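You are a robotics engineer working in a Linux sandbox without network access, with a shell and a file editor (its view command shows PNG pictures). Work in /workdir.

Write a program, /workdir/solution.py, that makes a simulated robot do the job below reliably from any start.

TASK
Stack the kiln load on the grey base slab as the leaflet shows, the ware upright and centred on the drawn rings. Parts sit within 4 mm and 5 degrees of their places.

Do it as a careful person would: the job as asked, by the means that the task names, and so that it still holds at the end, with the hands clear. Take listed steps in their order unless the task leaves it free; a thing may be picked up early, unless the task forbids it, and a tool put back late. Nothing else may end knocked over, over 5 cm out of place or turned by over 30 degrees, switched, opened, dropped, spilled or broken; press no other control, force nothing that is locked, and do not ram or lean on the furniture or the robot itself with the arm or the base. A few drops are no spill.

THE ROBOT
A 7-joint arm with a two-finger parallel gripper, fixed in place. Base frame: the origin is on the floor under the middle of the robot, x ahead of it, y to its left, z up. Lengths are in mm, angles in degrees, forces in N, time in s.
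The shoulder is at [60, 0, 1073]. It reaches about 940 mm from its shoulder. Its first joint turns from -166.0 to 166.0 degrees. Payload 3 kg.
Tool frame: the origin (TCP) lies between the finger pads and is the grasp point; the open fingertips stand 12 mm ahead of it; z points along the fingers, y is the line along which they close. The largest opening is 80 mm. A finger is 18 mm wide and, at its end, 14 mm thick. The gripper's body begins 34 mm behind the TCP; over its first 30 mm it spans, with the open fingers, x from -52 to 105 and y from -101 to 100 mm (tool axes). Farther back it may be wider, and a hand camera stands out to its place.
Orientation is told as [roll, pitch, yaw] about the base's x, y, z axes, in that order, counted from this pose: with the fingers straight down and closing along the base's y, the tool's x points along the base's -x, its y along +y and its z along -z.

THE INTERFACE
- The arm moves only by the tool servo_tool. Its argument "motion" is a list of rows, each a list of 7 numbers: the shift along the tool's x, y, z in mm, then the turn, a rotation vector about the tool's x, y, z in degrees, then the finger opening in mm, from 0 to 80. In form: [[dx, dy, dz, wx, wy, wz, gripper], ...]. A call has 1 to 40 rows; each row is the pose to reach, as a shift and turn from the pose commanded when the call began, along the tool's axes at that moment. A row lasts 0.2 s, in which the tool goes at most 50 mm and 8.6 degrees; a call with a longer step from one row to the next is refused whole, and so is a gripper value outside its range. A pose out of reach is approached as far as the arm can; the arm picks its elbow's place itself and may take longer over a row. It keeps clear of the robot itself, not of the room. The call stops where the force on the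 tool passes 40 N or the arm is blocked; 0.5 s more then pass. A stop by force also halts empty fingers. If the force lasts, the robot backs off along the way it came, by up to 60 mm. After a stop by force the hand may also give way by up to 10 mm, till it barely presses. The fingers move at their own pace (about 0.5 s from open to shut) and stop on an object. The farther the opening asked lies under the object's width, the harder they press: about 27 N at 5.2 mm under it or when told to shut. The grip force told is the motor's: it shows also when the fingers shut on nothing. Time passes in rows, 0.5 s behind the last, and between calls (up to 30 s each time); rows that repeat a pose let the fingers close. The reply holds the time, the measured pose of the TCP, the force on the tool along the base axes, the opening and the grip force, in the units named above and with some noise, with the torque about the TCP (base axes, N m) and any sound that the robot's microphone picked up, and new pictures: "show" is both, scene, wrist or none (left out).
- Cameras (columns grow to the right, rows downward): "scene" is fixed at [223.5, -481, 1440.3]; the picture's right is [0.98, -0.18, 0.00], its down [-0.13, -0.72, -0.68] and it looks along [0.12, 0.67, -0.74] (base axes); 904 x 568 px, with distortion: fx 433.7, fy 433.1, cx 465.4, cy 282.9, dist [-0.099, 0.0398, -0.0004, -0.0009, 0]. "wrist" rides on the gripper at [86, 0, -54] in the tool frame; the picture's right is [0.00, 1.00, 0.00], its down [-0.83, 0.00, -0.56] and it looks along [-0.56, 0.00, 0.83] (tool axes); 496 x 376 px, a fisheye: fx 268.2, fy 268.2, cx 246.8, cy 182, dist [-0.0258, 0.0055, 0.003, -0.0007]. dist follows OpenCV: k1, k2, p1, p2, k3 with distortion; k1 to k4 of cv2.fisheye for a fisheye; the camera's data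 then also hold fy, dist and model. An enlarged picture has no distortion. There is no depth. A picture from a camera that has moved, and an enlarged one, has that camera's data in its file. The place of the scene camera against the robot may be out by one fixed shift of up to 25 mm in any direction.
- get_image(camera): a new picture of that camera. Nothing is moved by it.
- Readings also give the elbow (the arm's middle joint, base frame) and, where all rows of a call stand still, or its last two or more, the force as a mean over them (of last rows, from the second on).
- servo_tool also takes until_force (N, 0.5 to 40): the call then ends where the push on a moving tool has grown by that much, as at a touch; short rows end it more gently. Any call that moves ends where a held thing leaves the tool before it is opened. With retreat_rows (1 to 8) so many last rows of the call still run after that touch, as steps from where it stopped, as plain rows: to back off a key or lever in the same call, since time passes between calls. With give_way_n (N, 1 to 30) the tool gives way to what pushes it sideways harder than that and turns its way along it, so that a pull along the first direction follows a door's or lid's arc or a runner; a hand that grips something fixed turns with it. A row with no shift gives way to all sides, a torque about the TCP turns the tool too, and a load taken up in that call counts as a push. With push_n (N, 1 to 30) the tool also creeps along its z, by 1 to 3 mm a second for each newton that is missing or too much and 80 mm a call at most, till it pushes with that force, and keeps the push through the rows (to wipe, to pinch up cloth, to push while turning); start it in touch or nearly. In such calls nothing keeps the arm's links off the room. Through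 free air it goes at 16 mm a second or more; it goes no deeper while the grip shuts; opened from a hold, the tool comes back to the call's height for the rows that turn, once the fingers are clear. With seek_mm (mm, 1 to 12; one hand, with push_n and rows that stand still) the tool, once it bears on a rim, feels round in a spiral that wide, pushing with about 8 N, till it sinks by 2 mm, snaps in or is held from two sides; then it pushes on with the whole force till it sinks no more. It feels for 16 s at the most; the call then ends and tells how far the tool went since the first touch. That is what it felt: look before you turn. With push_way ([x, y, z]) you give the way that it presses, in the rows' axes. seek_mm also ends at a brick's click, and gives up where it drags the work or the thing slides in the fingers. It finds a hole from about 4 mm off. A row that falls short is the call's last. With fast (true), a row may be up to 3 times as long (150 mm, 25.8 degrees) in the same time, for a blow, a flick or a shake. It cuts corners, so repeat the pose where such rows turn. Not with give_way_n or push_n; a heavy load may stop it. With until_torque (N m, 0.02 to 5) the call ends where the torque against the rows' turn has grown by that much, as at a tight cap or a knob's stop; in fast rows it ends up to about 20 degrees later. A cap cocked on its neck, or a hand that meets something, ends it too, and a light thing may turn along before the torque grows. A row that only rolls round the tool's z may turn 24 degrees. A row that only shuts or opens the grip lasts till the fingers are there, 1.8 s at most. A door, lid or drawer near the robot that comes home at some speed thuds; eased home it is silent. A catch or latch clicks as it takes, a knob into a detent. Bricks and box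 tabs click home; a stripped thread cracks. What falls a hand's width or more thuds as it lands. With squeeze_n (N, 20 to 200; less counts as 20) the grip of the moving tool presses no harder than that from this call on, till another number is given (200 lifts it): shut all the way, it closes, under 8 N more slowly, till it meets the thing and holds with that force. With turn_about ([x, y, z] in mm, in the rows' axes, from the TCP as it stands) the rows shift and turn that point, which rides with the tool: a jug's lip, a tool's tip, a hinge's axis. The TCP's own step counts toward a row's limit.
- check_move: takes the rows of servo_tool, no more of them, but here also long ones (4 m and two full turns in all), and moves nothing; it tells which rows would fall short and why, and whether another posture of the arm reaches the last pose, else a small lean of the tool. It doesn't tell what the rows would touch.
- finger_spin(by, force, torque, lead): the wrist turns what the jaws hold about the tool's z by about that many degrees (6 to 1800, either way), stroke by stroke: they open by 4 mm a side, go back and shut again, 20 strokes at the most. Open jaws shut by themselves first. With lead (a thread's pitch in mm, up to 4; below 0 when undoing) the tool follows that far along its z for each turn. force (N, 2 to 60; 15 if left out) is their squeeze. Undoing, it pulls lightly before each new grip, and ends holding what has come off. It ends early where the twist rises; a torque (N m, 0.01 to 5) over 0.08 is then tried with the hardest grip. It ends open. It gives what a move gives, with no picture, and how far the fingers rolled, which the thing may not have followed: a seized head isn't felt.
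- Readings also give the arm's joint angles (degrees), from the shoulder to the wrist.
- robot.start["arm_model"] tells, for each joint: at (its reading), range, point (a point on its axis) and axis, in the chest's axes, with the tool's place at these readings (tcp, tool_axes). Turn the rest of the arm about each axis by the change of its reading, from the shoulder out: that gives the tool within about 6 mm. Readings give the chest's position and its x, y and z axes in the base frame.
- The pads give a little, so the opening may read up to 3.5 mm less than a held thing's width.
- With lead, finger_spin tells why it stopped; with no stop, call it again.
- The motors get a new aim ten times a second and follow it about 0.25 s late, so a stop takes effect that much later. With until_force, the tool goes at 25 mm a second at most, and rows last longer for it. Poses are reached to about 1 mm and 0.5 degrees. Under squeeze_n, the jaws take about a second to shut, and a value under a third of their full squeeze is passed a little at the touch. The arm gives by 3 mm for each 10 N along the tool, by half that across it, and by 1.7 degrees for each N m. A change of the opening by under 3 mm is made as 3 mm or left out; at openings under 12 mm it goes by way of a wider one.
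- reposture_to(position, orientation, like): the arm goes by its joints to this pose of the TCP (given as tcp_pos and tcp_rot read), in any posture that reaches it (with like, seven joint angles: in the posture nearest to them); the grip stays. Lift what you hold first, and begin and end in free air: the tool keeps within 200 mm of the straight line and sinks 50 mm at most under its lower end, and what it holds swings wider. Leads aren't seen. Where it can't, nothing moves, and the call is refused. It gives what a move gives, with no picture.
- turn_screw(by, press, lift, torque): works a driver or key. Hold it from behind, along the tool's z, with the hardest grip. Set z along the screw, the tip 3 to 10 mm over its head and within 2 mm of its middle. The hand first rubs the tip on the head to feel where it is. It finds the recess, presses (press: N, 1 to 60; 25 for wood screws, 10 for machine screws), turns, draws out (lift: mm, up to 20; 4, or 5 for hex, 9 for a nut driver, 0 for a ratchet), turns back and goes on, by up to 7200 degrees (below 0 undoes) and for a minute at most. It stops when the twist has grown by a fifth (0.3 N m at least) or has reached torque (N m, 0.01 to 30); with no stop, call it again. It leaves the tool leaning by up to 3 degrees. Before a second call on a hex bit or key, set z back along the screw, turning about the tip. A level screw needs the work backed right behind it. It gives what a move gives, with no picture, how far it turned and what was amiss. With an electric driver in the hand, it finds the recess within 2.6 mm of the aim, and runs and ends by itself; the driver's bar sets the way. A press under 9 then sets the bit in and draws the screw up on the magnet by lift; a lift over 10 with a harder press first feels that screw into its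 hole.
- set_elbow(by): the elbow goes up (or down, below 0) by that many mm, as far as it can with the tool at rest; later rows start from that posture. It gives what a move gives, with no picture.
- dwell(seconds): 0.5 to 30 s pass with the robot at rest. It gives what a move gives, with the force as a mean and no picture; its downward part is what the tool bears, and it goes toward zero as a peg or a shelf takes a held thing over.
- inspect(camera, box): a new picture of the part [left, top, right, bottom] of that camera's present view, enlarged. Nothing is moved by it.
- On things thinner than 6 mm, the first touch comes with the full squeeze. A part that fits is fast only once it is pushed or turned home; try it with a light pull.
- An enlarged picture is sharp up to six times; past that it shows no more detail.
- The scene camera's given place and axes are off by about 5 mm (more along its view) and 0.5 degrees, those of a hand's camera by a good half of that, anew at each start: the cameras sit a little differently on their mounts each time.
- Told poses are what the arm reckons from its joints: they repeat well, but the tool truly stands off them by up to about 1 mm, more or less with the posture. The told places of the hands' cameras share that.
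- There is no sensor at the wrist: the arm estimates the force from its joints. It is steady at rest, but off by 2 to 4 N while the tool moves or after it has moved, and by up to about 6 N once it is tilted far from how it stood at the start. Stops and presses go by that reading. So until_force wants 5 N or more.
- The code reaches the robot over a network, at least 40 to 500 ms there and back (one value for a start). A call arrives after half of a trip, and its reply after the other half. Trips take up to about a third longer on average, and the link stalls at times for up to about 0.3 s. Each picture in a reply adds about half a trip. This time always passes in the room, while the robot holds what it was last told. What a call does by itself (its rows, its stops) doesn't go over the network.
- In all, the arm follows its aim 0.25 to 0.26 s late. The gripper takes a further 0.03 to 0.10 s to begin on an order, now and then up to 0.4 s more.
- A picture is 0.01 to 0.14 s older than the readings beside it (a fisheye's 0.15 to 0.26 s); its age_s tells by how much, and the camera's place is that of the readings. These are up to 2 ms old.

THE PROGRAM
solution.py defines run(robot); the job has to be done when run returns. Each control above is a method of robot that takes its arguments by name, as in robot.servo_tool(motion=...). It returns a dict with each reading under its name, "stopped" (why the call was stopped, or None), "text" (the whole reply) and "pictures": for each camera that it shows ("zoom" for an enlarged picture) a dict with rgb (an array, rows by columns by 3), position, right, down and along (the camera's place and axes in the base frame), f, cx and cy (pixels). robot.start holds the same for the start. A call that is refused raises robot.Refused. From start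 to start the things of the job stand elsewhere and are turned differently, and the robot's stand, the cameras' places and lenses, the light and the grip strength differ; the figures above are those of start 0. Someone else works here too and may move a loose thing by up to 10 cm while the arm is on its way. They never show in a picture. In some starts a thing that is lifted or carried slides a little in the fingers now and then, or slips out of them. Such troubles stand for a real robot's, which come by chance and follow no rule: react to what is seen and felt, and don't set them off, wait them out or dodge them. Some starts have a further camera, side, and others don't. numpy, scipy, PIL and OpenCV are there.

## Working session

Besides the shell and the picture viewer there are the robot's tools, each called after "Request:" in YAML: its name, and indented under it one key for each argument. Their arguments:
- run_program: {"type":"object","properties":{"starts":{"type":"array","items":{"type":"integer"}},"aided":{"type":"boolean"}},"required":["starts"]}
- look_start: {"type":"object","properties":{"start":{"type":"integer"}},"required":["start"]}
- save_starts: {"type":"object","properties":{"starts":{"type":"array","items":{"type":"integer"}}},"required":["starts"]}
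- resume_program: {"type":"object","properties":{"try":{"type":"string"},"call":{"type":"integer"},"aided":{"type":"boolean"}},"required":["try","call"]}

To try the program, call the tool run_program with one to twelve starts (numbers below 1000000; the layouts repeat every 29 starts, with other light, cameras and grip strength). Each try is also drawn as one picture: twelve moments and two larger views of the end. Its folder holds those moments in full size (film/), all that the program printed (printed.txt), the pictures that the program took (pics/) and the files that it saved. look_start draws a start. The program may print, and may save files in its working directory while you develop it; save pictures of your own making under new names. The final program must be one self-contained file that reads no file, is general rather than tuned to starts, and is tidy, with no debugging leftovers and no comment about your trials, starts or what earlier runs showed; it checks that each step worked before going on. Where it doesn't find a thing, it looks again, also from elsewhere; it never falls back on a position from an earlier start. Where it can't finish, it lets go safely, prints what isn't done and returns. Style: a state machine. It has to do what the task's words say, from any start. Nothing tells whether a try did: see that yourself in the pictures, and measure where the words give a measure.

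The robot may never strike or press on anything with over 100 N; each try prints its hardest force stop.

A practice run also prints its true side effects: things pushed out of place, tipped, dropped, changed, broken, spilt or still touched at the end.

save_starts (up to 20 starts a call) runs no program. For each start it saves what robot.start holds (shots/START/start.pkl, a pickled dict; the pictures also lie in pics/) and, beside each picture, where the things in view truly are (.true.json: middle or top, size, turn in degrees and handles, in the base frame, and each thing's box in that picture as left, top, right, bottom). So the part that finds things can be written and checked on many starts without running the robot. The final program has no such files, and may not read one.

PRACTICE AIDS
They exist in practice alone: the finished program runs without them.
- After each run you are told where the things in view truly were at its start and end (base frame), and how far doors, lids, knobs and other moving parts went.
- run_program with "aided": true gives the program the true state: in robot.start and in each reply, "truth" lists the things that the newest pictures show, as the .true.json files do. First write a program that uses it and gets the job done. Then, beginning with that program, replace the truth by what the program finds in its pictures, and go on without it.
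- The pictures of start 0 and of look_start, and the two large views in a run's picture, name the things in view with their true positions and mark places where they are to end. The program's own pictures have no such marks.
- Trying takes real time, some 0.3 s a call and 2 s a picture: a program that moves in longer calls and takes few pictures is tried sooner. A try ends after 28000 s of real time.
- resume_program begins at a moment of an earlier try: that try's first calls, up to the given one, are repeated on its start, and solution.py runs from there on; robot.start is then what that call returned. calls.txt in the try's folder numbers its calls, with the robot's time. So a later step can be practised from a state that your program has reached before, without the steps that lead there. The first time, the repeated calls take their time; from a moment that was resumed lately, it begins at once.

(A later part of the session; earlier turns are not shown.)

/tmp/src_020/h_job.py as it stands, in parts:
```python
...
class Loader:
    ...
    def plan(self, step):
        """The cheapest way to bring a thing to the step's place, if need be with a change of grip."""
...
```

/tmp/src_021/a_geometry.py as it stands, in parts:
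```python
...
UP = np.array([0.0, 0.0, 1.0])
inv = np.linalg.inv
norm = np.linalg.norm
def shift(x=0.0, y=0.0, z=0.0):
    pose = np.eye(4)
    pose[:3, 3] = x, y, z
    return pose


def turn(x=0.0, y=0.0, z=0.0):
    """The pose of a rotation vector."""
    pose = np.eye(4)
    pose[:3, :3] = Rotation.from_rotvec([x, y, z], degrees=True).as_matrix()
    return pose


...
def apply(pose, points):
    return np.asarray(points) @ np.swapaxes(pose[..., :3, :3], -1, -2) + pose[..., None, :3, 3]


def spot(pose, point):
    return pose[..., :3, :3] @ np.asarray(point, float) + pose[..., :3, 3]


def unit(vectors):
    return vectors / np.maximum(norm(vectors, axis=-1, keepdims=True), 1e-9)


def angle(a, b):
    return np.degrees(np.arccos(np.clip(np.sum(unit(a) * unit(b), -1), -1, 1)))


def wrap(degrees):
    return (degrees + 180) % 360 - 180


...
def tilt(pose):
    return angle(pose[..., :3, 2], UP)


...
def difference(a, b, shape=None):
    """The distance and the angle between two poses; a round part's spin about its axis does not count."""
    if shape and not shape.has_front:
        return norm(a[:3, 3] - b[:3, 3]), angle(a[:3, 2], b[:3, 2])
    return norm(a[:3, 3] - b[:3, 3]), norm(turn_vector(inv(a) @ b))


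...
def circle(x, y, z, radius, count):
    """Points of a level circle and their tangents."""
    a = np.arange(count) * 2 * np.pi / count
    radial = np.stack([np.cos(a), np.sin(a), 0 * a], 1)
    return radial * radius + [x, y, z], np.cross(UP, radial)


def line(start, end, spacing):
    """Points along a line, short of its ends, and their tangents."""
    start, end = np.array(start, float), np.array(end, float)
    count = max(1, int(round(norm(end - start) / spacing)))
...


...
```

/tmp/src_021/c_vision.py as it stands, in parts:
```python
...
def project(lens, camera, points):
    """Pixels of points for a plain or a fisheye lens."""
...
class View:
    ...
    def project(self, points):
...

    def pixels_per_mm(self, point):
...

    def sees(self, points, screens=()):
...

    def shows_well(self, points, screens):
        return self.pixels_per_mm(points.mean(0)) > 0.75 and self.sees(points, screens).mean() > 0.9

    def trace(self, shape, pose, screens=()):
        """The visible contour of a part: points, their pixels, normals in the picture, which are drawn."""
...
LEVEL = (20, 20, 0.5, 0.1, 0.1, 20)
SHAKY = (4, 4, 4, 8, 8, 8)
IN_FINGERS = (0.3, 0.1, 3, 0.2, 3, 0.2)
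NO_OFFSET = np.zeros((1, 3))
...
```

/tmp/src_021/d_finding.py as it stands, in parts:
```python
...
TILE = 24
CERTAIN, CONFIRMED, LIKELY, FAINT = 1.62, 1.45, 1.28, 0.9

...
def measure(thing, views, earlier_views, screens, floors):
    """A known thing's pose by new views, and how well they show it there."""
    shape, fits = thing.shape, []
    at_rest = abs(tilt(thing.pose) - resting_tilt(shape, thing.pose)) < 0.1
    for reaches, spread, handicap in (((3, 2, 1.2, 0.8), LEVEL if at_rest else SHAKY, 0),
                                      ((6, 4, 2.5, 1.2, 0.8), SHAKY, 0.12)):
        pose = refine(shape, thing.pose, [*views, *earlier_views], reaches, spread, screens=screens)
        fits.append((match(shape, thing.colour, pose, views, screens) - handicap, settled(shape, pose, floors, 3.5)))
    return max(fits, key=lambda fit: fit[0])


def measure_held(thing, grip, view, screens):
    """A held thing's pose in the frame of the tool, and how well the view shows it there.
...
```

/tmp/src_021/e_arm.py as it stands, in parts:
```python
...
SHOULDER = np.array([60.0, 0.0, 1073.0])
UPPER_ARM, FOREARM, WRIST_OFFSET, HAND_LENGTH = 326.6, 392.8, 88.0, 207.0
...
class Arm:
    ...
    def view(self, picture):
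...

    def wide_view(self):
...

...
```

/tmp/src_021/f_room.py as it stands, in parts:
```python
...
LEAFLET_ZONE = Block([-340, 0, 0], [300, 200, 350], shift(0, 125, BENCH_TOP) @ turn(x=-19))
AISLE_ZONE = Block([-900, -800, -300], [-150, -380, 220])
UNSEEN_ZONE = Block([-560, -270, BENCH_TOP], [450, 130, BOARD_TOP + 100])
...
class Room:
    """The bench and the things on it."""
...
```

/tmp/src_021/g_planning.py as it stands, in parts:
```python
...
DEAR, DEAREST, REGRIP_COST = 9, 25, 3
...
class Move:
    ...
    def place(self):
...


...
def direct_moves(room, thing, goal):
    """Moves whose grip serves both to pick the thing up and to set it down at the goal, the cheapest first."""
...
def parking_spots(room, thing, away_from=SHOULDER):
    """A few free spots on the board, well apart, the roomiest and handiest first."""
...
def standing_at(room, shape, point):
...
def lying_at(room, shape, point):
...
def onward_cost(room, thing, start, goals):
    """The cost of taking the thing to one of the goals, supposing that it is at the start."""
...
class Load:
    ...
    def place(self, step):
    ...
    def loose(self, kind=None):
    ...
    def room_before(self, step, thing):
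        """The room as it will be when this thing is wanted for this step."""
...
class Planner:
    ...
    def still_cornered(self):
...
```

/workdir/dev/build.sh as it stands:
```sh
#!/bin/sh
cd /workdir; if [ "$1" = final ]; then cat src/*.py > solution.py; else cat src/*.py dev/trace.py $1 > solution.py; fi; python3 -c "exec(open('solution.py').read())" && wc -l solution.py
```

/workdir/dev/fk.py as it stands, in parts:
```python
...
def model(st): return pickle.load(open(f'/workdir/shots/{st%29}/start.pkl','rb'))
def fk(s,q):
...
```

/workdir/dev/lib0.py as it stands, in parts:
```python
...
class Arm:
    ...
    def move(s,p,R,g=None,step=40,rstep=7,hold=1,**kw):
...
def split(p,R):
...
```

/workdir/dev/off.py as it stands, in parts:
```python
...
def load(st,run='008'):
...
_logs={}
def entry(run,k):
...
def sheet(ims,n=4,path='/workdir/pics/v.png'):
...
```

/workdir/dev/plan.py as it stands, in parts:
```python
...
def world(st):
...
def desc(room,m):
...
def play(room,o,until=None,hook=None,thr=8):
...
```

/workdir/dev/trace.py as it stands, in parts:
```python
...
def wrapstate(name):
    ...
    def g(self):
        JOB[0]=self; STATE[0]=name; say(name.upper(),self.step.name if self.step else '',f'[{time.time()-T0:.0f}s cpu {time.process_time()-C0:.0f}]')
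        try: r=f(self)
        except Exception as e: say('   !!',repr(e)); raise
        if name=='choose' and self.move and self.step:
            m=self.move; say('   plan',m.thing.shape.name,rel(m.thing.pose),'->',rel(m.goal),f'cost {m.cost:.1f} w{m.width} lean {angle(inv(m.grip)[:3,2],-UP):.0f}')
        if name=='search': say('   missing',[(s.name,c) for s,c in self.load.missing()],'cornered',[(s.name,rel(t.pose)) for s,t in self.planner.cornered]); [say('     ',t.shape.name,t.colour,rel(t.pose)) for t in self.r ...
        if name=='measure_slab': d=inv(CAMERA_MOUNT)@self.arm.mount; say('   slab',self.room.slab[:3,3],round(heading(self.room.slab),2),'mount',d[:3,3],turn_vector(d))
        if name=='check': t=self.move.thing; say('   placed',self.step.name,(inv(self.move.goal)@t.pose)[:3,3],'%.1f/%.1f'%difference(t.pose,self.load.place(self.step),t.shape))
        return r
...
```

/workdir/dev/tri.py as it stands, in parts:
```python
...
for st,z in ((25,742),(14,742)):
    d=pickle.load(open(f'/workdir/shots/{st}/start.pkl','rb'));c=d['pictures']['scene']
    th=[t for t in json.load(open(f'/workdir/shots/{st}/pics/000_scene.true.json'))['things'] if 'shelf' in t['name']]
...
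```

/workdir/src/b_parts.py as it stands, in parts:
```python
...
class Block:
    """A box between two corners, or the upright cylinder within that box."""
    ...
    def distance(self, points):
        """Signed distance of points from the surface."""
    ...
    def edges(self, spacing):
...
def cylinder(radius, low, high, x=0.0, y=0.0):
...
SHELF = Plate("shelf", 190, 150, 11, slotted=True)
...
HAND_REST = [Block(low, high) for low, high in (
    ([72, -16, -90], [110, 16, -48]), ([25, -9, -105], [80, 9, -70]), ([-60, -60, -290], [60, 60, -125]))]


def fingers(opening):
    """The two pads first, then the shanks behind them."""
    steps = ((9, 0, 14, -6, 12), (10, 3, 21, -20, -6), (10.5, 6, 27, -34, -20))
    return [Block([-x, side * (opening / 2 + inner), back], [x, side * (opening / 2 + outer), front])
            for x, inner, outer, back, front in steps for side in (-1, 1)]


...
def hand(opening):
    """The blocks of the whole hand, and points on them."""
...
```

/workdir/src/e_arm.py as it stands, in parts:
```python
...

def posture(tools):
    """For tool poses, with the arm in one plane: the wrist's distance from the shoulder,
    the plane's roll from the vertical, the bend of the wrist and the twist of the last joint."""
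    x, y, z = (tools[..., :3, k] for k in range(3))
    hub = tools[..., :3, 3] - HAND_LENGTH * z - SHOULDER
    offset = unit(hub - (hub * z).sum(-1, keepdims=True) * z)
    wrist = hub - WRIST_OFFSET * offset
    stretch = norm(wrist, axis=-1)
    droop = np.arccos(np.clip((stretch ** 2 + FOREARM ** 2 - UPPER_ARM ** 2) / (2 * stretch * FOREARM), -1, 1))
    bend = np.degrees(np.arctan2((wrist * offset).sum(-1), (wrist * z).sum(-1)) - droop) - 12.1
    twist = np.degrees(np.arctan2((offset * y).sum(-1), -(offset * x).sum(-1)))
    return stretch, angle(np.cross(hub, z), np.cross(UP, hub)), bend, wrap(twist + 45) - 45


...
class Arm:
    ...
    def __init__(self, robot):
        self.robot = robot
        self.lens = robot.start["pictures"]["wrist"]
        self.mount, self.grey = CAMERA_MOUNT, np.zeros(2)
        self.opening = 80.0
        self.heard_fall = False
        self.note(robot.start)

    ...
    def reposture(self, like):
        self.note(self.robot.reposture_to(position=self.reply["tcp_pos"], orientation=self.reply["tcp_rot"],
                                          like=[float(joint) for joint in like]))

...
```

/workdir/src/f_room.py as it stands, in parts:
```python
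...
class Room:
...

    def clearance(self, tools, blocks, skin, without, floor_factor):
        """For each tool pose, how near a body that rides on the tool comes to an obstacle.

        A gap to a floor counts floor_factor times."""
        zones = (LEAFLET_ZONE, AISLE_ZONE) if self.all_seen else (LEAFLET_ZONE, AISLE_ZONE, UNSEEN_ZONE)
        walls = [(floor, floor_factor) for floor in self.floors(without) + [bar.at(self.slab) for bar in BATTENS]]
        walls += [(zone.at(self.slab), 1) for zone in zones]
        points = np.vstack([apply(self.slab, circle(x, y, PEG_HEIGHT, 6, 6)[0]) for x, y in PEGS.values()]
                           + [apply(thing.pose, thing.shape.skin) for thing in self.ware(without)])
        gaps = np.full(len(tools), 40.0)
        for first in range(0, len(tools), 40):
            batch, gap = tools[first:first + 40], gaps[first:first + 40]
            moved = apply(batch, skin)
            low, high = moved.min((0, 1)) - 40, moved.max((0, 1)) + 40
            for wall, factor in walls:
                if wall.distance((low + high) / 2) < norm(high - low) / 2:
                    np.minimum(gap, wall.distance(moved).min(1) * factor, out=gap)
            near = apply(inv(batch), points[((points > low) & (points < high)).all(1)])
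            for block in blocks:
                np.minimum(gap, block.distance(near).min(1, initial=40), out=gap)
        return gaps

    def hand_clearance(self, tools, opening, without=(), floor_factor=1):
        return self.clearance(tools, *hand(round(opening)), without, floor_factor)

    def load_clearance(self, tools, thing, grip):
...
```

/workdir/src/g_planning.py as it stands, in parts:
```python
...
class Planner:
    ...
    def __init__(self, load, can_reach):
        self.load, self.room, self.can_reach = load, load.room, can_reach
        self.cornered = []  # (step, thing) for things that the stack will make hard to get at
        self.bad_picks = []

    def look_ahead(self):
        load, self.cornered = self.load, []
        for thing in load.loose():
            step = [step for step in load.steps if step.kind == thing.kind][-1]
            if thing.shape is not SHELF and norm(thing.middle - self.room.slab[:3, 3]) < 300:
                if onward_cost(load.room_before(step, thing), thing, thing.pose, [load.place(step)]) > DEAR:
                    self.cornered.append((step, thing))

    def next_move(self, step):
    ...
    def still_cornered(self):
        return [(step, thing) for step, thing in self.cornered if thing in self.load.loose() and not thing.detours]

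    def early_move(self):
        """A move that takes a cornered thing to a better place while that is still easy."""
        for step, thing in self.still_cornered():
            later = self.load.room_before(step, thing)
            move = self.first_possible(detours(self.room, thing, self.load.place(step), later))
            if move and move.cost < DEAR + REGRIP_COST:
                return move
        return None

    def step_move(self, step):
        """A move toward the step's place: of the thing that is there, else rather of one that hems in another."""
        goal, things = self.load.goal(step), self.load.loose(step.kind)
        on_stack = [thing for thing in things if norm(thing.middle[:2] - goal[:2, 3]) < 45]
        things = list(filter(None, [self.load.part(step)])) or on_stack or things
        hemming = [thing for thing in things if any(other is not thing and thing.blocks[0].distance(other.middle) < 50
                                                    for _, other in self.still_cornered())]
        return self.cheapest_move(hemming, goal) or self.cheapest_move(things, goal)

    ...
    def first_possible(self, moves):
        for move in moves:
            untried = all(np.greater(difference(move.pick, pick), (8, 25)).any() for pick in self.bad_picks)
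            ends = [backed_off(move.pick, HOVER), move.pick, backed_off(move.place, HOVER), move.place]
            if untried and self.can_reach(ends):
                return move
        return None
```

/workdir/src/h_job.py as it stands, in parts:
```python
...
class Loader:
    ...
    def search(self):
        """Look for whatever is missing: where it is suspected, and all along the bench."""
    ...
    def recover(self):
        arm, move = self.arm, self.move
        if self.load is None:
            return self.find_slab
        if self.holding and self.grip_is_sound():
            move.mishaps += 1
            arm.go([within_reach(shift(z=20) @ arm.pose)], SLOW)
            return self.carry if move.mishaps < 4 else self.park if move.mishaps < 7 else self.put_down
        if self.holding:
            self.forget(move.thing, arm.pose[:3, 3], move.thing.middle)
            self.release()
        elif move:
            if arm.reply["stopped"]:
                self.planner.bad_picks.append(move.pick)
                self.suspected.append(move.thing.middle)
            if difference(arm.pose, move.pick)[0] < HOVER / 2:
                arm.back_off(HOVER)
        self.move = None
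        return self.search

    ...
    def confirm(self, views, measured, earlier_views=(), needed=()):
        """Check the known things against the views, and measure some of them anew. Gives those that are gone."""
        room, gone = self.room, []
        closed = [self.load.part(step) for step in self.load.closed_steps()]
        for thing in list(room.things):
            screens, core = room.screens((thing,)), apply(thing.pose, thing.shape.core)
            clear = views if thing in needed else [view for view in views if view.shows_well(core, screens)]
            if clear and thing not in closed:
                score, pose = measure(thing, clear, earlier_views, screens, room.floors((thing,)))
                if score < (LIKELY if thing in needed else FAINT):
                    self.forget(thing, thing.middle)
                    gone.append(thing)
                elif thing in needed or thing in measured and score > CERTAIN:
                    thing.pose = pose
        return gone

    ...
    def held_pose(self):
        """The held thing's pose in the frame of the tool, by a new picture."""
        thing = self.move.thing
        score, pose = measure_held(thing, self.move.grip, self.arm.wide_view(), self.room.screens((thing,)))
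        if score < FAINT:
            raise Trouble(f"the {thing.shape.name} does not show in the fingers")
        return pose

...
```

```bash
cd /workdir; python3 - <<'EOF'
def sub(p,*pairs):
    s=open(p).read()
    for a,b in pairs:
        assert s.count(a)==1,(p,a,s.count(a))
        s=s.replace(a,b)
    open(p,'w').write(s)
sub('src/c_vision.py',("SHAKY = (4, 4, 4, 8, 8, 8)\n","STEADY = (4, 4, 4, 1.5, 1.5, 8)\nSHAKY = (4, 4, 4, 8, 8, 8)\n"),
("""    def shows_well(self, points, screens):
        return self.pixels_per_mm(points.mean(0)) > 0.75 and self.sees(points, screens).mean() > 0.9
""","""    def shows(self, points, screens, share):
        return self.pixels_per_mm(points.mean(0)) > 0.75 and self.sees(points, screens).mean() > share
"""))
sub('src/d_finding.py',("CERTAIN, CONFIRMED, LIKELY, FAINT = 1.62, 1.45, 1.28, 0.9","CERTAIN, CONFIRMED, LIKELY, FAINT, ABSENT = 1.62, 1.45, 1.28, 0.9, 0.6"),
("""    for reaches, spread, handicap in (((3, 2, 1.2, 0.8), LEVEL if at_rest else SHAKY, 0),
                                      ((6, 4, 2.5, 1.2, 0.8), SHAKY, 0.12)):
""","""    likely = LEVEL if at_rest else SHAKY if len(views) + len(earlier_views) > 1 else STEADY
    for reaches, spread, handicap in (((3, 2, 1.2, 0.8), likely, 0), ((6, 4, 2.5, 1.2, 0.8), SHAKY, 0.12)):
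"""))
sub('src/b_parts.py',('''def fingers(opening):''','''# In the wrist's frame, with a margin for the elbow's drift.
WRIST = [cylinder(58, -56, 134), Block([-52, -200, -20], [52, 0, 134])]
WRIST_SKIN = np.vstack([WRIST[1].edges(40)] + [circle(0, 0, z, 58, 16)[0] for z in (-56, 134)])


def fingers(opening):'''),("""[60, 60, -125]))]


# In""","""[60, 60, -125]))]
# In"""))
sub('src/e_arm.py',('''def posture(tools):
    """For tool poses, with the arm in one plane: the wrist's distance from the shoulder,
    the plane's roll from the vertical, the bend of the wrist and the twist of the last joint."""
    x, y, z = (tools[..., :3, k] for k in range(3))
    hub = tools[..., :3, 3] - HAND_LENGTH * z - SHOULDER
    offset = unit(hub - (hub * z).sum(-1, keepdims=True) * z)
    wrist = hub - WRIST_OFFSET * offset
''','''def wrist_of(tools):
    """With the arm in one plane: the wrist as seen from the shoulder, and the way from it to the hand's axis."""
    z = tools[..., :3, 2]
    hub = tools[..., :3, 3] - HAND_LENGTH * z - SHOULDER
    offset = unit(hub - (hub * z).sum(-1, keepdims=True) * z)
    return hub - WRIST_OFFSET * offset, offset


def posture(tools):
    """The wrist's distance from the shoulder, the roll of the arm's plane from the vertical,
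    the bend of the wrist and the twist of the last joint."""
    x, y, z = (tools[..., :3, k] for k in range(3))
    wrist, offset = wrist_of(tools)
'''),('''    return stretch, angle(np.cross(hub, z), np.cross(UP, hub)), bend, wrap(twist + 45) - 45
''','''    return stretch, angle(np.cross(offset, z), np.cross(UP, wrist + WRIST_OFFSET * offset)), bend, wrap(twist + 45) - 45


def wrist_frames(tools):
    """The poses of the wrist, with y along the forearm and z along the sixth joint."""
    (wrist, offset), bend = wrist_of(tools), np.radians(posture(tools)[2])[:, None]
    forearm, axis = np.cos(bend) * tools[:, :3, 2] + np.sin(bend) * offset, np.cross(offset, tools[:, :3, 2])
    frames = tools.copy()
    frames[:, :3] = np.stack([np.cross(forearm, axis), forearm, axis, SHOULDER + wrist], -1)
    return frames
'''))
sub('src/f_room.py',('''        return self.clearance(tools, *hand(round(opening)), without, floor_factor)
''','''        return np.minimum(self.clearance(tools, *hand(round(opening)), without, floor_factor),
                          self.clearance(wrist_frames(tools), WRIST, WRIST_SKIN, without, 1))
'''),('For each tool pose, how near a body that rides on the tool comes to an obstacle.','For each pose of a body, how near it comes to an obstacle.'),
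('def clearance(self, tools, blocks','def clearance(self, poses, blocks'),
('''        gaps = np.full(len(tools), 40.0)
        for first in range(0, len(tools), 40):
            batch, gap = tools[first:first + 40]''','''        gaps = np.full(len(poses), 40.0)
        for first in range(0, len(poses), 40):
            batch, gap = poses[first:first + 40]'''))
sub('src/g_planning.py',('''        self.cornered = []  # (step, thing) for things that the stack will make hard to get at
        self.bad_picks = []
''','''        self.cornered = []  # (step, thing, cost) for things that the stack will make hard to get at
        self.failed_picks = []
'''),('''                if onward_cost(load.room_before(step, thing), thing, thing.pose, [load.place(step)]) > DEAR:
                    self.cornered.append((step, thing))
''','''                cost = onward_cost(load.room_before(step, thing), thing, thing.pose, [load.place(step)])
                if cost > DEAR:
                    self.cornered.append((step, thing, cost))
'''),('''        return [(step, thing) for step, thing in self.cornered if thing in self.load.loose() and not thing.detours]
''','''        return [entry for entry in self.cornered if entry[1] in self.load.loose() and not entry[1].detours]
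'''),('for step, thing in self.still_cornered():','for step, thing, cost in self.still_cornered():'),
('if move and move.cost < DEAR + REGRIP_COST:','if move and move.cost < min(cost, 1.5 * DEAR) + REGRIP_COST:'),
('for _, other in self.still_cornered()','for _, other, _ in self.still_cornered()'),
('''            untried = all(np.greater(difference(move.pick, pick), (8, 25)).any() for pick in self.bad_picks)
''','''            failures = sum(np.less(difference(move.pick, pick), (8, 25)).all() for pick in self.failed_picks)
'''),('if untried and self.can_reach','if failures < 2 and self.can_reach'))
sub('src/h_job.py',('''            if arm.reply["stopped"]:
                self.planner.bad_picks.append(move.pick)
''','''            self.planner.failed_picks.append(move.pick)
            if arm.reply["stopped"]:
                self.planner.failed_picks.append(move.pick)
'''),('''            clear = views if thing in needed else [view for view in views if view.shows_well(core, screens)]
''','''            clear = [view for view in views if view.shows(core, screens, 0.35 if thing in needed else 0.9)]
'''),('(LIKELY if thing in needed else FAINT)','(LIKELY if thing in needed else ABSENT)'),
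('''        thing = self.move.thing
        score, pose = measure_held(thing, self.move.grip, self.arm.wide_view(), self.room.screens((thing,)))
''','''        thing, grip, view = self.move.thing, self.move.grip, self.arm.wide_view()
        screens = self.room.screens((thing,))
        if not view.shows(apply(view.tool @ grip, thing.shape.core), screens, 0.25):
            return grip
        score, pose = measure_held(thing, grip, view, screens)
'''))
sub('dev/trace.py',("for s,t in self.planner.cornered","for s,t,_ in self.planner.cornered"))
EOF
cat > /tmp/w.py <<'EOF'
exec(open('/workdir/dev/fk.py').read().split("if __name__")[0])
import re
# model wrist against the wrist by the joint readings, and visible shares of needed things
for run in ('021_start6','021_start22','021_start26','021_start25'):
    st=int(run.split('start')[1]); s=model(st); m=s['arm_model']; E=[]
    for l in open(f'/workdir/runs/{run}/trace.txt'):
        r=re.search(r' q (\[.*?\])',l)
        if not r: continue
        q=eval(r.group(1)); T=shift(0,0,1073)
        for p,ax,at,a in zip(np.array(m['point']),np.array(m['axis']),m['at'],q): T=T@shift(*p)@turn(*ax*(a-at))@shift(*-p)
        t0=shift(*m['tcp']); t0[:3,:3]=np.array(m['tool_axes']).T; tool=T@t0
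        out,_=fk(s,q); W=wrist_frames(tool[None])[0]
        E.append((norm(W[:3,3]-out[5][0]),angle(W[:3,2],out[5][1]),angle(W[:3,1],out[4][1]),W[2,3]-out[5][0][2]))
    print(run,np.percentile(E,[50,90,99,100],axis=0).round().tolist())
sh={}
for d in sorted(glob.glob('/workdir/runs/021_start*')):
    run=d.split('/')[-1]; L=pickle.load(open(d+'/log.pkl','rb'))
    for k,e in enumerate(L):
        if e['tag'] in('approach','grip','carry','check') and e['move'][0]>=0:
            e,v,room=entry(run,k); th=room.things[e['move'][0]]; p=v.tool@e['move'][1] if e['holding'] else th.pose
            sh.setdefault((th.shape.name,e['tag']),[]).append(v.sees(apply(p,th.shape.core),room.screens((th,))).mean())
    _logs.clear()
for k,v in sorted(sh.items()): print(k,np.sort(v)[:3].round(2),np.median(v).round(2))
EOF
OMP_NUM_THREADS=1 python3 /tmp/w.py
```

```text
021_start6 [[11.0, 7.0, 5.0, -0.0], [35.0, 23.0, 12.0, 0.0], [112.0, 79.0, 42.0, 8.0], [121.0, 87.0, 42.0, 9.0]]
021_start22 [[4.0, 2.0, 2.0, -0.0], [14.0, 9.0, 8.0, 0.0], [35.0, 23.0, 14.0, 1.0], [38.0, 25.0, 16.0, 1.0]]
021_start26 [[9.0, 6.0, 4.0, -0.0], [25.0, 16.0, 13.0, 0.0], [109.0, 76.0, 24.0, 2.0], [110.0, 77.0, 26.0, 2.0]]
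021_start25 [[15.0, 10.0, 5.0, -0.0], [30.0, 19.0, 13.0, 0.0], [134.0, 99.0, 32.0, 3.0], [142.0, 107.0, 32.0, 3.0]]
('beaker', 'approach') [0.92 1.   1.  ] 1.0
('beaker', 'carry') [1. 1. 1.] 1.0
('beaker', 'check') [0.92 0.92 0.92] 0.92
('beaker', 'grip') [1. 1. 1.] 1.0
('bowl', 'approach') [1. 1. 1.] 1.0
('bowl', 'carry') [1. 1. 1.] 1.0
('bowl', 'check') [1. 1. 1.] 1.0
('bowl', 'grip') [1. 1. 1.] 1.0
('cone pack', 'approach') [1. 1. 1.] 1.0
('cone pack', 'carry') [1. 1. 1.] 1.0
('cone pack', 'check') [1. 1. 1.] 1.0
('cone pack', 'grip') [1. 1. 1.] 1.0
('pot', 'approach') [0.76 0.78 0.78] 0.86
('pot', 'carry') [1. 1. 1.] 1.0
('pot', 'check') [1. 1. 1.] 1.0
('pot', 'grip') [0. 0. 0.] 0.0
('saucer', 'approach') [0.95 1.   1.  ] 1.0
('saucer', 'carry') [1. 1. 1.] 1.0
('saucer', 'check') [1. 1. 1.] 1.0
('saucer', 'grip') [0.95 1.   1.  ] 1.0
('shelf', 'approach') [0.8  0.87 1.  ] 1.0
('shelf', 'carry') [1. 1. 1.] 1.0
('shelf', 'check') [0.87 1.   1.  ] 1.0
('shelf', 'grip') [0.73 0.73 0.8 ] 0.87
('short prop', 'approach') [1. 1. 1.] 1.0
('short prop', 'carry') [0.41 1.   1.  ] 1.0
('short prop', 'check') [0.71 1.   1.  ] 1.0
('short prop', 'grip') [0.7 1.  1. ] 1.0
('tall prop', 'approach') [1. 1. 1.] 1.0
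('tall prop', 'carry') [1. 1. 1.] 1.0
('tall prop', 'check') [1. 1. 1.] 1.0
('tall prop', 'grip') [1. 1. 1.] 1.0
```

```bash
cd /workdir; (OMP_NUM_THREADS=1 timeout 570 python3 dev/plan.py 6 0 1 2 3 4 5 7 8 9 10 11 12 13 > /tmp/p1.txt &  OMP_NUM_THREADS=1 timeout 570 python3 dev/plan.py 16 22 14 15 17 18 19 20 21 23 24 25 26 27 28 > /tmp/p2.txt; wait); cat /tmp/p1.txt /tmp/p2.txt
```

```text
6 55s * cone pack [138. -14. -22.] t0 -> [  60. -165.  -22.] z[0. 0. 1.] c5.7 w42 lean0 slope0/0 6s
    NO WAY right short prop
0 219s * short prop [-428.  -80.  -22.] t90 -> [-355. -190.  -10.] z[-0.7  0.7  0. ] c16.6 w25 lean90 slope8/0 99s
      short prop [-355. -190.  -10.] t90 -> [ 75. -56.   0.] z[0. 0. 1.] c9.9 w25 lean60 slope30/60 107s
1 21s * pot [-152.   56.  -22.] t0 -> [   0. -165.  -22.] z[0. 0. 1.] c6.8 w48 lean22 slope22/22 1s
    * cone pack [ -75. -216.  -25.] t27 -> [ 380. -165.  -22.] z[-0.  0.  1.] c7.1 w42 lean22 slope9/22 4s
      shelf [-315.   30.    5.] t0 -> [  0.   0. 147.] z[-0. -0.  1.] c12.4 w54 lean22 slope22/22 3s
2 16s * cone pack [ 279. -211.  -23.] t34 -> [ 340. -145.  -22.] z[-0.  0.  1.] c6.6 w42 lean38 slope4/38 5s
3 14s * cone pack [182. -82. -22.] t0 -> [ 380. -105.  -22.] z[0. 0. 1.] c6.9 w42 lean0 slope0/0 4s
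4 19s * cone pack [ 183. -214.  -24.] t28 -> [ 240. -165.  -22.] z[ 0. -0.  1.] c9.6 w42 lean15 slope18/15 5s
    * pot [-363. -217.  -27.] t32 -> [-320. -165.  -22.] z[ 0. -0.  1.] c8.8 w48 lean45 slope14/45 2s
5 10s 
7 50s * saucer [168.  84. -22.] t0 -> [ 280. -105.  -22.] z[-0.  0.  1.] c7.5 w48 lean0 slope0/0 2s
8 10s 
9 11s 
10 18s   shelf [-315.   30.    5.] t0 -> [  0.   0. 147.] z[-0. -0.  1.] c10.5 w54 lean22 slope22/22 7s
11 12s   shelf [-315.   30.    5.] t0 -> [  0.   0. 147.] z[ 0. -0.  1.] c8.8 w54 lean22 slope22/22 0s
12 13s * pot [ 160. -212.  -24.] t45 -> [-120. -165.  -22.] z[-0.  0.  1.] c7.1 w48 lean38 slope9/38 1s
13 9s 
16 181s * cone pack [200. -91. -22.] t0 -> [ -80. -165.  -22.] z[-0.  0.  1.] c4.6 w42 lean0 slope0/0 4s
    * short prop [-427. -121.  -22.] t90 -> [-255. -150.  -10.] z[-0.7  0.7  0. ] c21.8 w25 lean100 slope10/14 57s
      short prop [-255. -150.  -10.] t90 -> [ 75. -56.   0.] z[-0. -0.  1.] c12.3 w25 lean75 slope15/75 107s
22 194s * short prop [-202. -228.  -22.] t90 -> [ 355. -150.  -10.] z[0.7 0.7 0. ] c23.7 w25 lean120 slope30/30 62s
      short prop [ 355. -150.  -10.] t90 -> [ 75. -56.   0.] z[-0. -0.  1.] c9.8 w25 lean53 slope37/53 119s
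      shelf [-315.   30.    5.] t0 -> [  0.   0. 147.] z[ 0. -0.  1.] c8.8 w54 lean22 slope22/22 0s
14 10s 
15 22s * cone pack [180.   4. -22.] t0 -> [-140. -145.  -22.] z[-0. -0.  1.] c4.2 w42 lean8 slope8/8 7s
      shelf [-315.   30.    5.] t0 -> [  0.   0. 147.] z[ 0. -0.  1.] c8.8 w54 lean22 slope22/22 0s
17 22s   shelf [-315.   30.    5.] t0 -> [  0.   0. 147.] z[-0. -0.  1.] c9.7 w54 lean22 slope22/22 8s
18 9s 
19 16s * cone pack [148. -27. -22.] t0 -> [ 180. -105.  -22.] z[-0.  0.  1.] c4.5 w42 lean0 slope0/0 4s
20 19s * cone pack [ -13. -130.  -22.] t0 -> [ -20. -145.  -22.] z[ 0. -0.  1.] c8.5 w42 lean0 slope0/0 9s
21 8s 
23 9s 
24 8s 
25 7s 
26 16s * cone pack [ 272. -211.  -23.] t34 -> [ 100. -165.  -22.] z[ 0. -0.  1.] c8.1 w42 lean38 slope7/38 5s
      shelf [-315.   30.    5.] t0 -> [  0.   0. 147.] z[-0. -0.  1.] c10.5 w54 lean22 slope22/22 3s
27 7s 
28 13s   shelf [-315.   30.    5.] t0 -> [  0.   0. 147.] z[-0. -0.  1.] c10.5 w54 lean22 slope22/22 4s
```

```bash
cd /workdir; cat > /tmp/g6.py <<'EOF'
exec(open('/workdir/dev/plan.py').read().split("if __name__")[0])
def parts(room,tool,th):
    W=wrist_frames(tool[None]); P=apply(W[0],WRIST_SKIN); I=inv(room.slab); loc=apply(I,P)
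    print('  wrist',spot(I,W[0][:3,3]).round(),'aisle',AISLE_ZONE.distance(loc).min().round(),loc[AISLE_ZONE.distance(loc).argmin()].round(),'leaf',LEAFLET_ZONE.distance(loc).min().round(),'all',room.clearance(W,WRIST,WRIST_SKIN,(th,),1).round())
full=Room.hand_clearance
for st in (6,11,22,4):
    room=world(st)
    Room.hand_clearance=lambda self,tools,opening,without=(),floor_factor=1:self.clearance(tools,*hand(round(opening)),without,floor_factor)
    for th in room.things:
        x=(inv(room.slab)@th.pose)[0,3]
        if tilt(th.pose)>80 or x<-300 and (th.shape is SHELF or tilt(th.pose)>10):
            pt=parking_spots(room,th)[0]
            for g in ([room.slab@shift(z=147)] if th.shape is SHELF else standing_at(room,th.shape,pt)+lying_at(room,th.shape,pt)[:3]):
                for m in itertools.islice(direct_moves(room,th,g),1): print(st,desc(room,m)); parts(room,m.pick,th); parts(room,m.place,th)
EOF
OMP_NUM_THREADS=1 python3 /tmp/g6.py
```

```text
6 short prop [-434. -163.  -22.] t90 -> [  60. -200.  -10.] z[-0.  1.  0.] c9.2 w25 lean100 slope13/14
  wrist [-338. -248.  169.] aisle -45.0 [-310. -433.  175.] leaf 338.0 all [-45.]
  wrist [  67. -305.  194.] aisle 81.0 [ -82. -349.  250.] leaf 406.0 all [40.]
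6 shelf [-315.   30.    5.] t0 -> [  0.   0. 147.] z[-0. -0.  1.] c10.5 w54 lean30 slope30/30
  wrist [-183. -130.  156.] aisle 7.0 [-172. -373.  193.] leaf 225.0 all [7.]
  wrist [  96. -180.  286.] aisle 176.0 [ -14. -280.  269.] leaf 326.0 all [40.]
11 shelf [-315.   30.    5.] t0 -> [  0.   0. 147.] z[-0. -0.  1.] c5.6 w34 lean30 slope30/30
  wrist [-251. -129.  154.] aisle 6.0 [-229. -374.  169.] leaf 223.0 all [6.]
  wrist [  29. -179.  284.] aisle 130.0 [ -78. -303.  296.] leaf 323.0 all [40.]
22 short prop [-202. -228.  -22.] t90 -> [ 300. -160.  -10.] z[-0.  1.  0.] c5.1 w25 lean90 slope1/10
  wrist [-148. -304.  195.] aisle -51.0 [-215. -431.  169.] leaf 401.0 all [-51.]
  wrist [ 309. -234.  208.] aisle 342.0 [ 167. -268.  283.] leaf 328.0 all [40.]
22 short prop [-202. -228.  -22.] t90 -> [300. -90. -10.] z[ 0. -1.  0.] c4.3 w25 lean90 slope1/10
  wrist [-148. -304.  195.] aisle -51.0 [-215. -431.  169.] leaf 401.0 all [-51.]
  wrist [ 312. -183.  208.] aisle 357.0 [ 168. -245.  310.] leaf 283.0 all [40.]
22 short prop [-202. -228.  -22.] t90 -> [ 275. -150.  -10.] z[0.7 0.7 0. ] c7.0 w25 lean90 slope1/10
  wrist [-146. -324.  193.] aisle -64.0 [-217. -444.  151.] leaf 418.0 all [-64.]
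  wrist [ 295. -238.  194.] aisle 326.0 [ 154. -273.  271.] leaf 330.0 all [40.]
22 shelf [-315.   30.    5.] t0 -> [  0.   0. 147.] z[-0. -0.  1.] c5.6 w34 lean30 slope30/30
  wrist [-251. -129.  154.] aisle 6.0 [-229. -374.  169.] leaf 223.0 all [6.]
  wrist [  29. -179.  284.] aisle 130.0 [ -78. -303.  296.] leaf 323.0 all [40.]
4 shelf [-315.   30.    5.] t0 -> [  0.   0. 147.] z[-0. -0.  1.] c0.9 w34 lean8 slope8/8
  wrist [-257.  -65.  201.] aisle 97.0 [-241. -300.  275.] leaf 178.0 all [40.]
  wrist [  26. -113.  341.] aisle 211.0 [ -84. -205.  318.] leaf 276.0 all [40.]
4 pot [-363. -217.  -27.] t32 -> [-100. -165.  -22.] z[ 0. -0.  1.] c1.9 w48 lean15 slope17/15
  wrist [-281. -323.  178.] aisle -81.0 [-284. -463.  139.] leaf 412.0 all [-81.]
  wrist [ -17. -218.  201.] aisle 66.0 [-117. -323.  221.] leaf 324.0 all [40.]
4 pot [-363. -217.  -27.] t32 -> [-100. -182.    2.] z[-0.  1.  0.] c13.0 w48 lean38 slope17/52
  wrist [-353. -262.  217.] aisle -23.0 [-371. -403.  183.] leaf 368.0 all [-23.]
  wrist [-58. -43. 194.] aisle 222.0 [-115. -180.  309.] leaf 157.0 all [40.]
4 pot [-363. -217.  -27.] t32 -> [-100. -148.    2.] z[ 0. -1.  0.] c13.7 w48 lean60 slope28/36
  wrist [-290. -178.  203.] aisle 72.0 [-343. -310.  237.] leaf 283.0 all [40.]
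  wrist [ -87. -317.  176.] aisle -50.0 [-206. -430.  166.] leaf 409.0 all [-50.]
```

```bash
cd /workdir; cat > /tmp/w.py <<'EOF'
exec(open('/workdir/dev/plan.py').read().split("if __name__")[0])
ims=[]
for st in (6,11,22,4,0,16,15,1,10,17,26,28):
    s=pickle.load(open(f'/workdir/shots/{st}/start.pkl','rb')); pic=s['pictures']['scene']; room=world(st)
    cam=np.eye(4); cam[:3,:3]=np.c_[pic['right'],pic['down'],pic['along']]; cam[:3,3]=pic['position']
    def P(p):
        l=(p-cam[:3,3])@cam[:3,:3]
        if pic.get('model')=='fisheye': return project(pic,cam,p)
        return cv2.projectPoints(l,np.zeros(3),np.zeros(3),np.array([[pic['f'],0,pic['cx']],[0,pic.get('fy',pic['f']),pic['cy']],[0,0,1]]),np.array(pic.get('dist',[0]*5),float))[0][:,0]
    im=pic['rgb'][...,::-1].copy()
    for z,col in ((-34,(0,255,0)),(130,(0,0,255))):
        q=P(apply(room.slab,np.array([[-150,-380,z],[-500,-380,z],[-500,-600,z],[-150,-600,z]],float))); cv2.polylines(im,[np.int32(q)],True,col,2)
    im=cv2.resize(im,(480,300),interpolation=cv2.INTER_AREA); cv2.putText(im,str(st),(5,20),0,0.7,(0,255,255),2); ims.append(im)
sheet(ims,3)
EOF
python3 /tmp/w.py
```

```text
(no output)
```

View /workdir/pics/v.png

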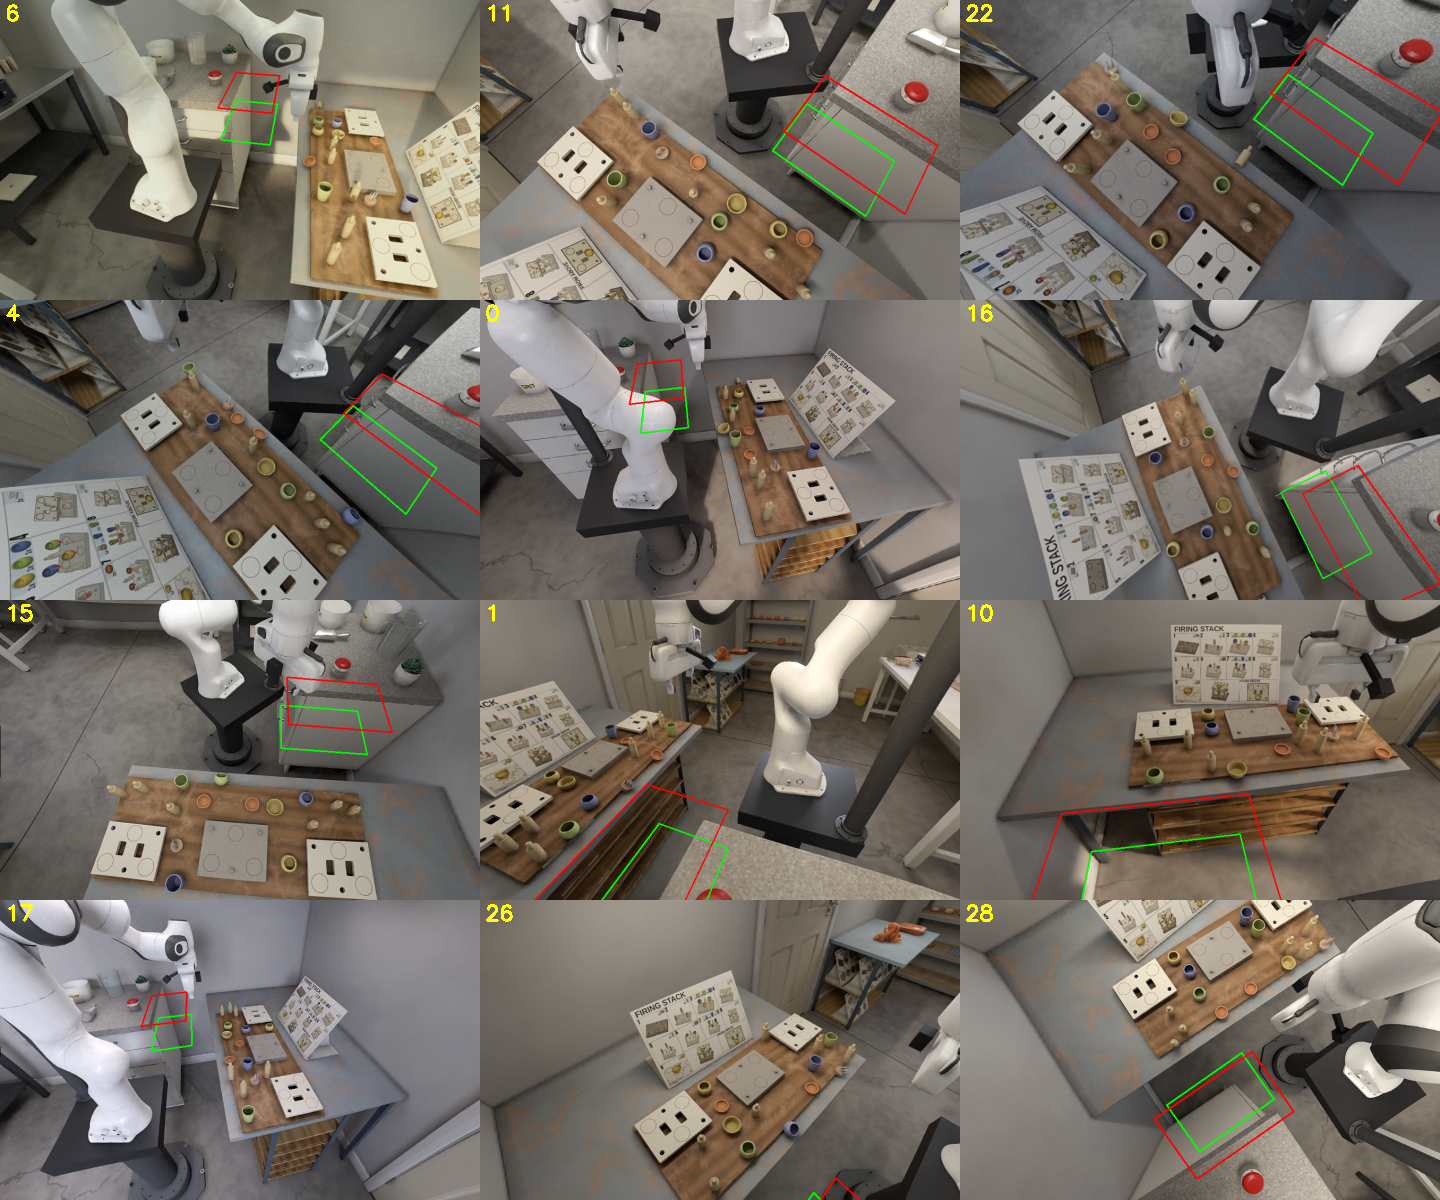

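```bash
cd /workdir; cat > /tmp/w.py <<'EOF'
exec(open('/workdir/dev/plan.py').read().split("if __name__")[0])
ims=[]
for st in (6,15,22,16):
    s=pickle.load(open(f'/workdir/shots/{st}/start.pkl','rb')); pic=s['pictures']['scene']; room=world(st)
    cam=np.eye(4); cam[:3,:3]=np.c_[pic['right'],pic['down'],pic['along']]; cam[:3,3]=pic['position']
    def P(p):
        l=(p-cam[:3,3])@cam[:3,:3]
        if pic.get('model')=='fisheye': return project(pic,cam,p)
        return cv2.projectPoints(l,np.zeros(3),np.zeros(3),np.array([[pic['f'],0,pic['cx']],[0,pic.get('fy',pic['f']),pic['cy']],[0,0,1]]),np.array(pic.get('dist',[0]*5),float))[0][:,0]
    im=pic['rgb'][...,::-1].copy()
    for z,col in ((136,(0,0,255)),):
        for y in (-450,-500,-550,-600): cv2.polylines(im,[np.int32(P(apply(room.slab,line([-150,y,z],[-600,y,z],20)[0])))],False,col,1)
        for x in (-150,-200,-250): cv2.polylines(im,[np.int32(P(apply(room.slab,line([x,-440,z],[x,-700,z],20)[0])))],False,(0,255,0),1)
    im=cv2.resize(im,(720,450),interpolation=cv2.INTER_AREA); ims.append(im)
sheet(ims,2)
EOF
python3 /tmp/w.py
```

```text
(no output)
```

View /workdir/pics/v.png

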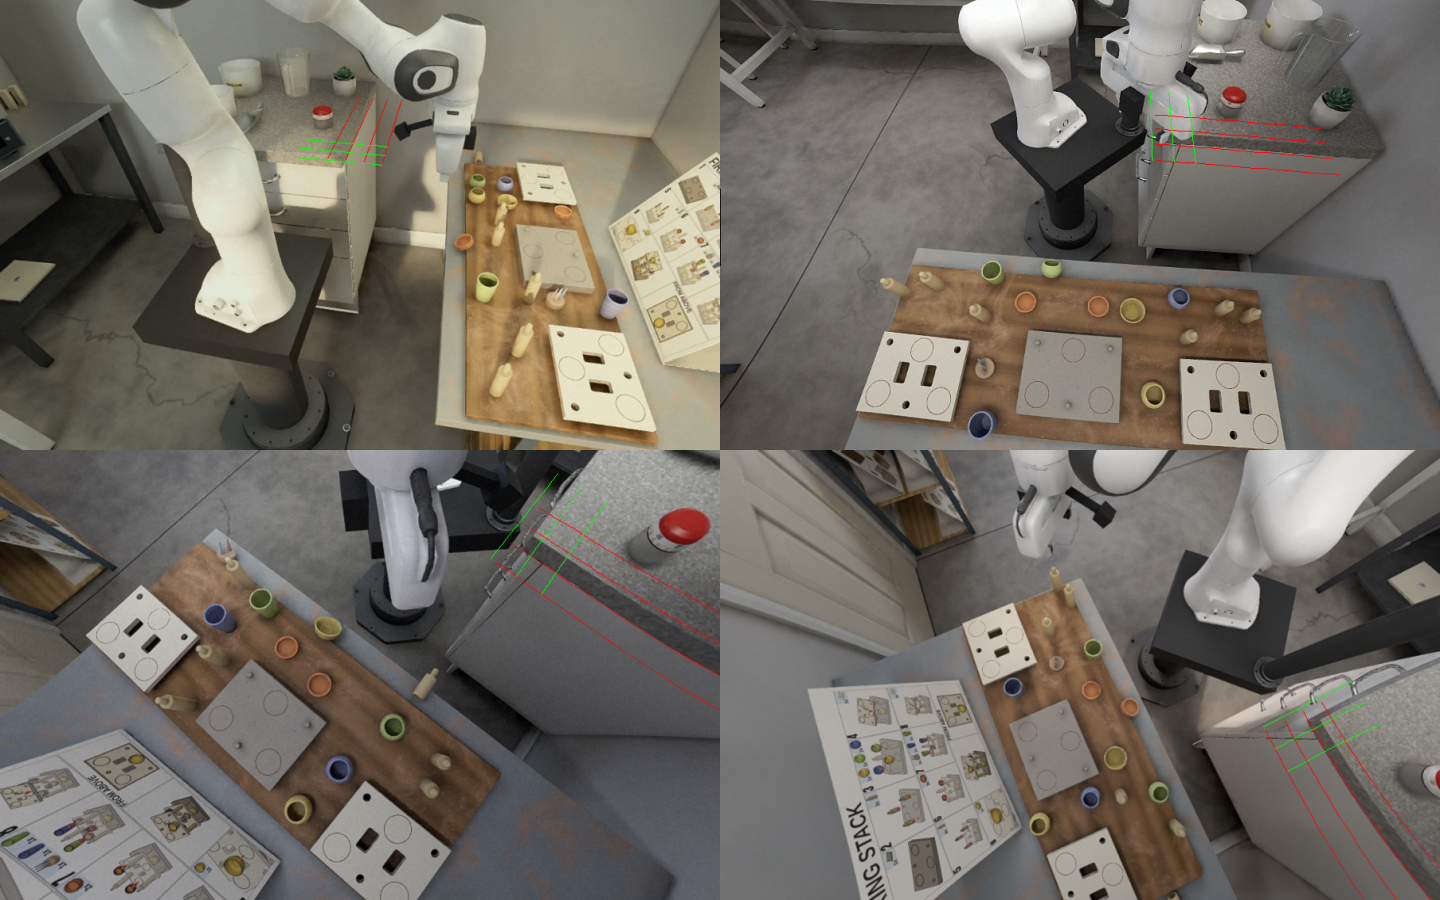

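```bash
cd /workdir; sed -i 's/AISLE_ZONE = Block(\[-900, -800, -300\], \[-150, -380, 220\])/CABINET_ZONE = Block([-900, -1200, -300], [-130, -510, 220])/; s/AISLE_ZONE/CABINET_ZONE/g' src/f_room.py; grep -n CABINET src/f_room.py; (OMP_NUM_THREADS=1 timeout 570 python3 dev/plan.py 6 0 1 4 > /tmp/p1.txt &  OMP_NUM_THREADS=1 timeout 570 python3 dev/plan.py 16 22 11 15 > /tmp/p2.txt; wait); cat /tmp/p1.txt /tmp/p2.txt
```

```text
11:CABINET_ZONE = Block([-900, -1200, -300], [-130, -510, 220])
40:        zones = (LEAFLET_ZONE, CABINET_ZONE) if self.all_seen else (LEAFLET_ZONE, CABINET_ZONE, UNSEEN_ZONE)
6 217s * cone pack [138. -14. -22.] t0 -> [  60. -165.  -22.] z[0. 0. 1.] c5.7 w42 lean0 slope0/0 5s
    * short prop [-434. -163.  -22.] t90 -> [ -25. -145.  -10.] z[-1.  0.  0.] c26.3 w25 lean100 slope13/14 69s
      short prop [ -25. -145.  -10.] t90 -> [ 75. -56.   0.] z[ 0. -0.  1.] c14.3 w12 lean45 slope45/45 111s
      shelf [-315.   30.    5.] t0 -> [ 0.  0. 61.] z[-0. -0.  1.] c11.6 w54 lean30 slope30/30 8s
    * saucer [-194.   66.  -22.] t0 -> [-180. -165.  -22.] z[-0.  0.  1.] c10.0 w48 lean15 slope15/15 2s
0 192s * short prop [-428.  -80.  -22.] t90 -> [-355.  -80.  -10.] z[-0.7 -0.7  0. ] c15.2 w25 lean90 slope8/0 155s
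      short prop [-355.  -80.  -10.] t90 -> [ 75. -56.   0.] z[0. 0. 1.] c8.5 w25 lean45 slope45/45 3s
1 39s * pot [-152.   56.  -22.] t0 -> [   0. -165.  -22.] z[0. 0. 1.] c6.8 w48 lean22 slope22/22 2s
      shelf [-315.   30.    5.] t0 -> [  0.   0. 147.] z[-0. -0.  1.] c12.3 w54 lean30 slope30/30 6s
4 28s * cone pack [ 183. -214.  -24.] t28 -> [ 240. -165.  -22.] z[ 0. -0.  1.] c9.6 w42 lean15 slope18/15 7s
16 250s * cone pack [200. -91. -22.] t0 -> [ -80. -165.  -22.] z[-0.  0.  1.] c4.6 w42 lean0 slope0/0 2s
    * short prop [-427. -121.  -22.] t90 -> [-280.  -90.  -10.] z[ 0. -1.  0.] c18.2 w25 lean100 slope13/10 95s
      short prop [-280.  -90.  -10.] t90 -> [ 75. -56.   0.] z[-0.  0.  1.] c9.7 w25 lean60 slope30/60 140s
22 200s * short prop [-202. -228.  -22.] t90 -> [ 380. -125.  -22.] z[-0.  0.  1.] c12.5 w25 lean90 slope1/90 183s
11 14s 
15 37s * cone pack [180.   4. -22.] t0 -> [-140. -145.  -22.] z[-0. -0.  1.] c4.2 w42 lean8 slope8/8 15s
```

```bash
cd /workdir; uptime; cat > /tmp/pr.py <<'EOF'
exec(open('/workdir/dev/plan.py').read().split("if __name__")[0])
import cProfile,pstats
o=[]; room=world(15)
cProfile.run('play(room,o)','/tmp/prof'); print(o); pstats.Stats('/tmp/prof').sort_stats('tottime').print_stats(8)
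EOF
OMP_NUM_THREADS=1 python3 /tmp/pr.py | tail -18 | cut -c1-150
```

```text
 11:07:22 up  9:02,  0 users,  load average: 1.19, 1.47, 0.89
Wed Dec 30 11:08:07 2026    /tmp/prof

         12266824 function calls (12173880 primitive calls) in 43.063 seconds

   Ordered by: internal time
   List reduced from 283 to 8 due to restriction <8>

   ncalls  tottime  percall  cumtime  percall filename:lineno(function)
   103632   13.605    0.000   15.334    0.000 /workdir/src/b_parts.py:19(distance)
   409959    2.934    0.000    2.934    0.000 {method 'reduce' of 'numpy.ufunc' objects}
    78957    2.072    0.000    2.385    0.000 /workdir/src/a_geometry.py:40(apply)
   414528    1.692    0.000    1.692    0.000 /workdir/src/b_parts.py:22(<genexpr>)
     4318    1.524    0.000   26.088    0.006 /workdir/src/f_room.py:36(clearance)
```

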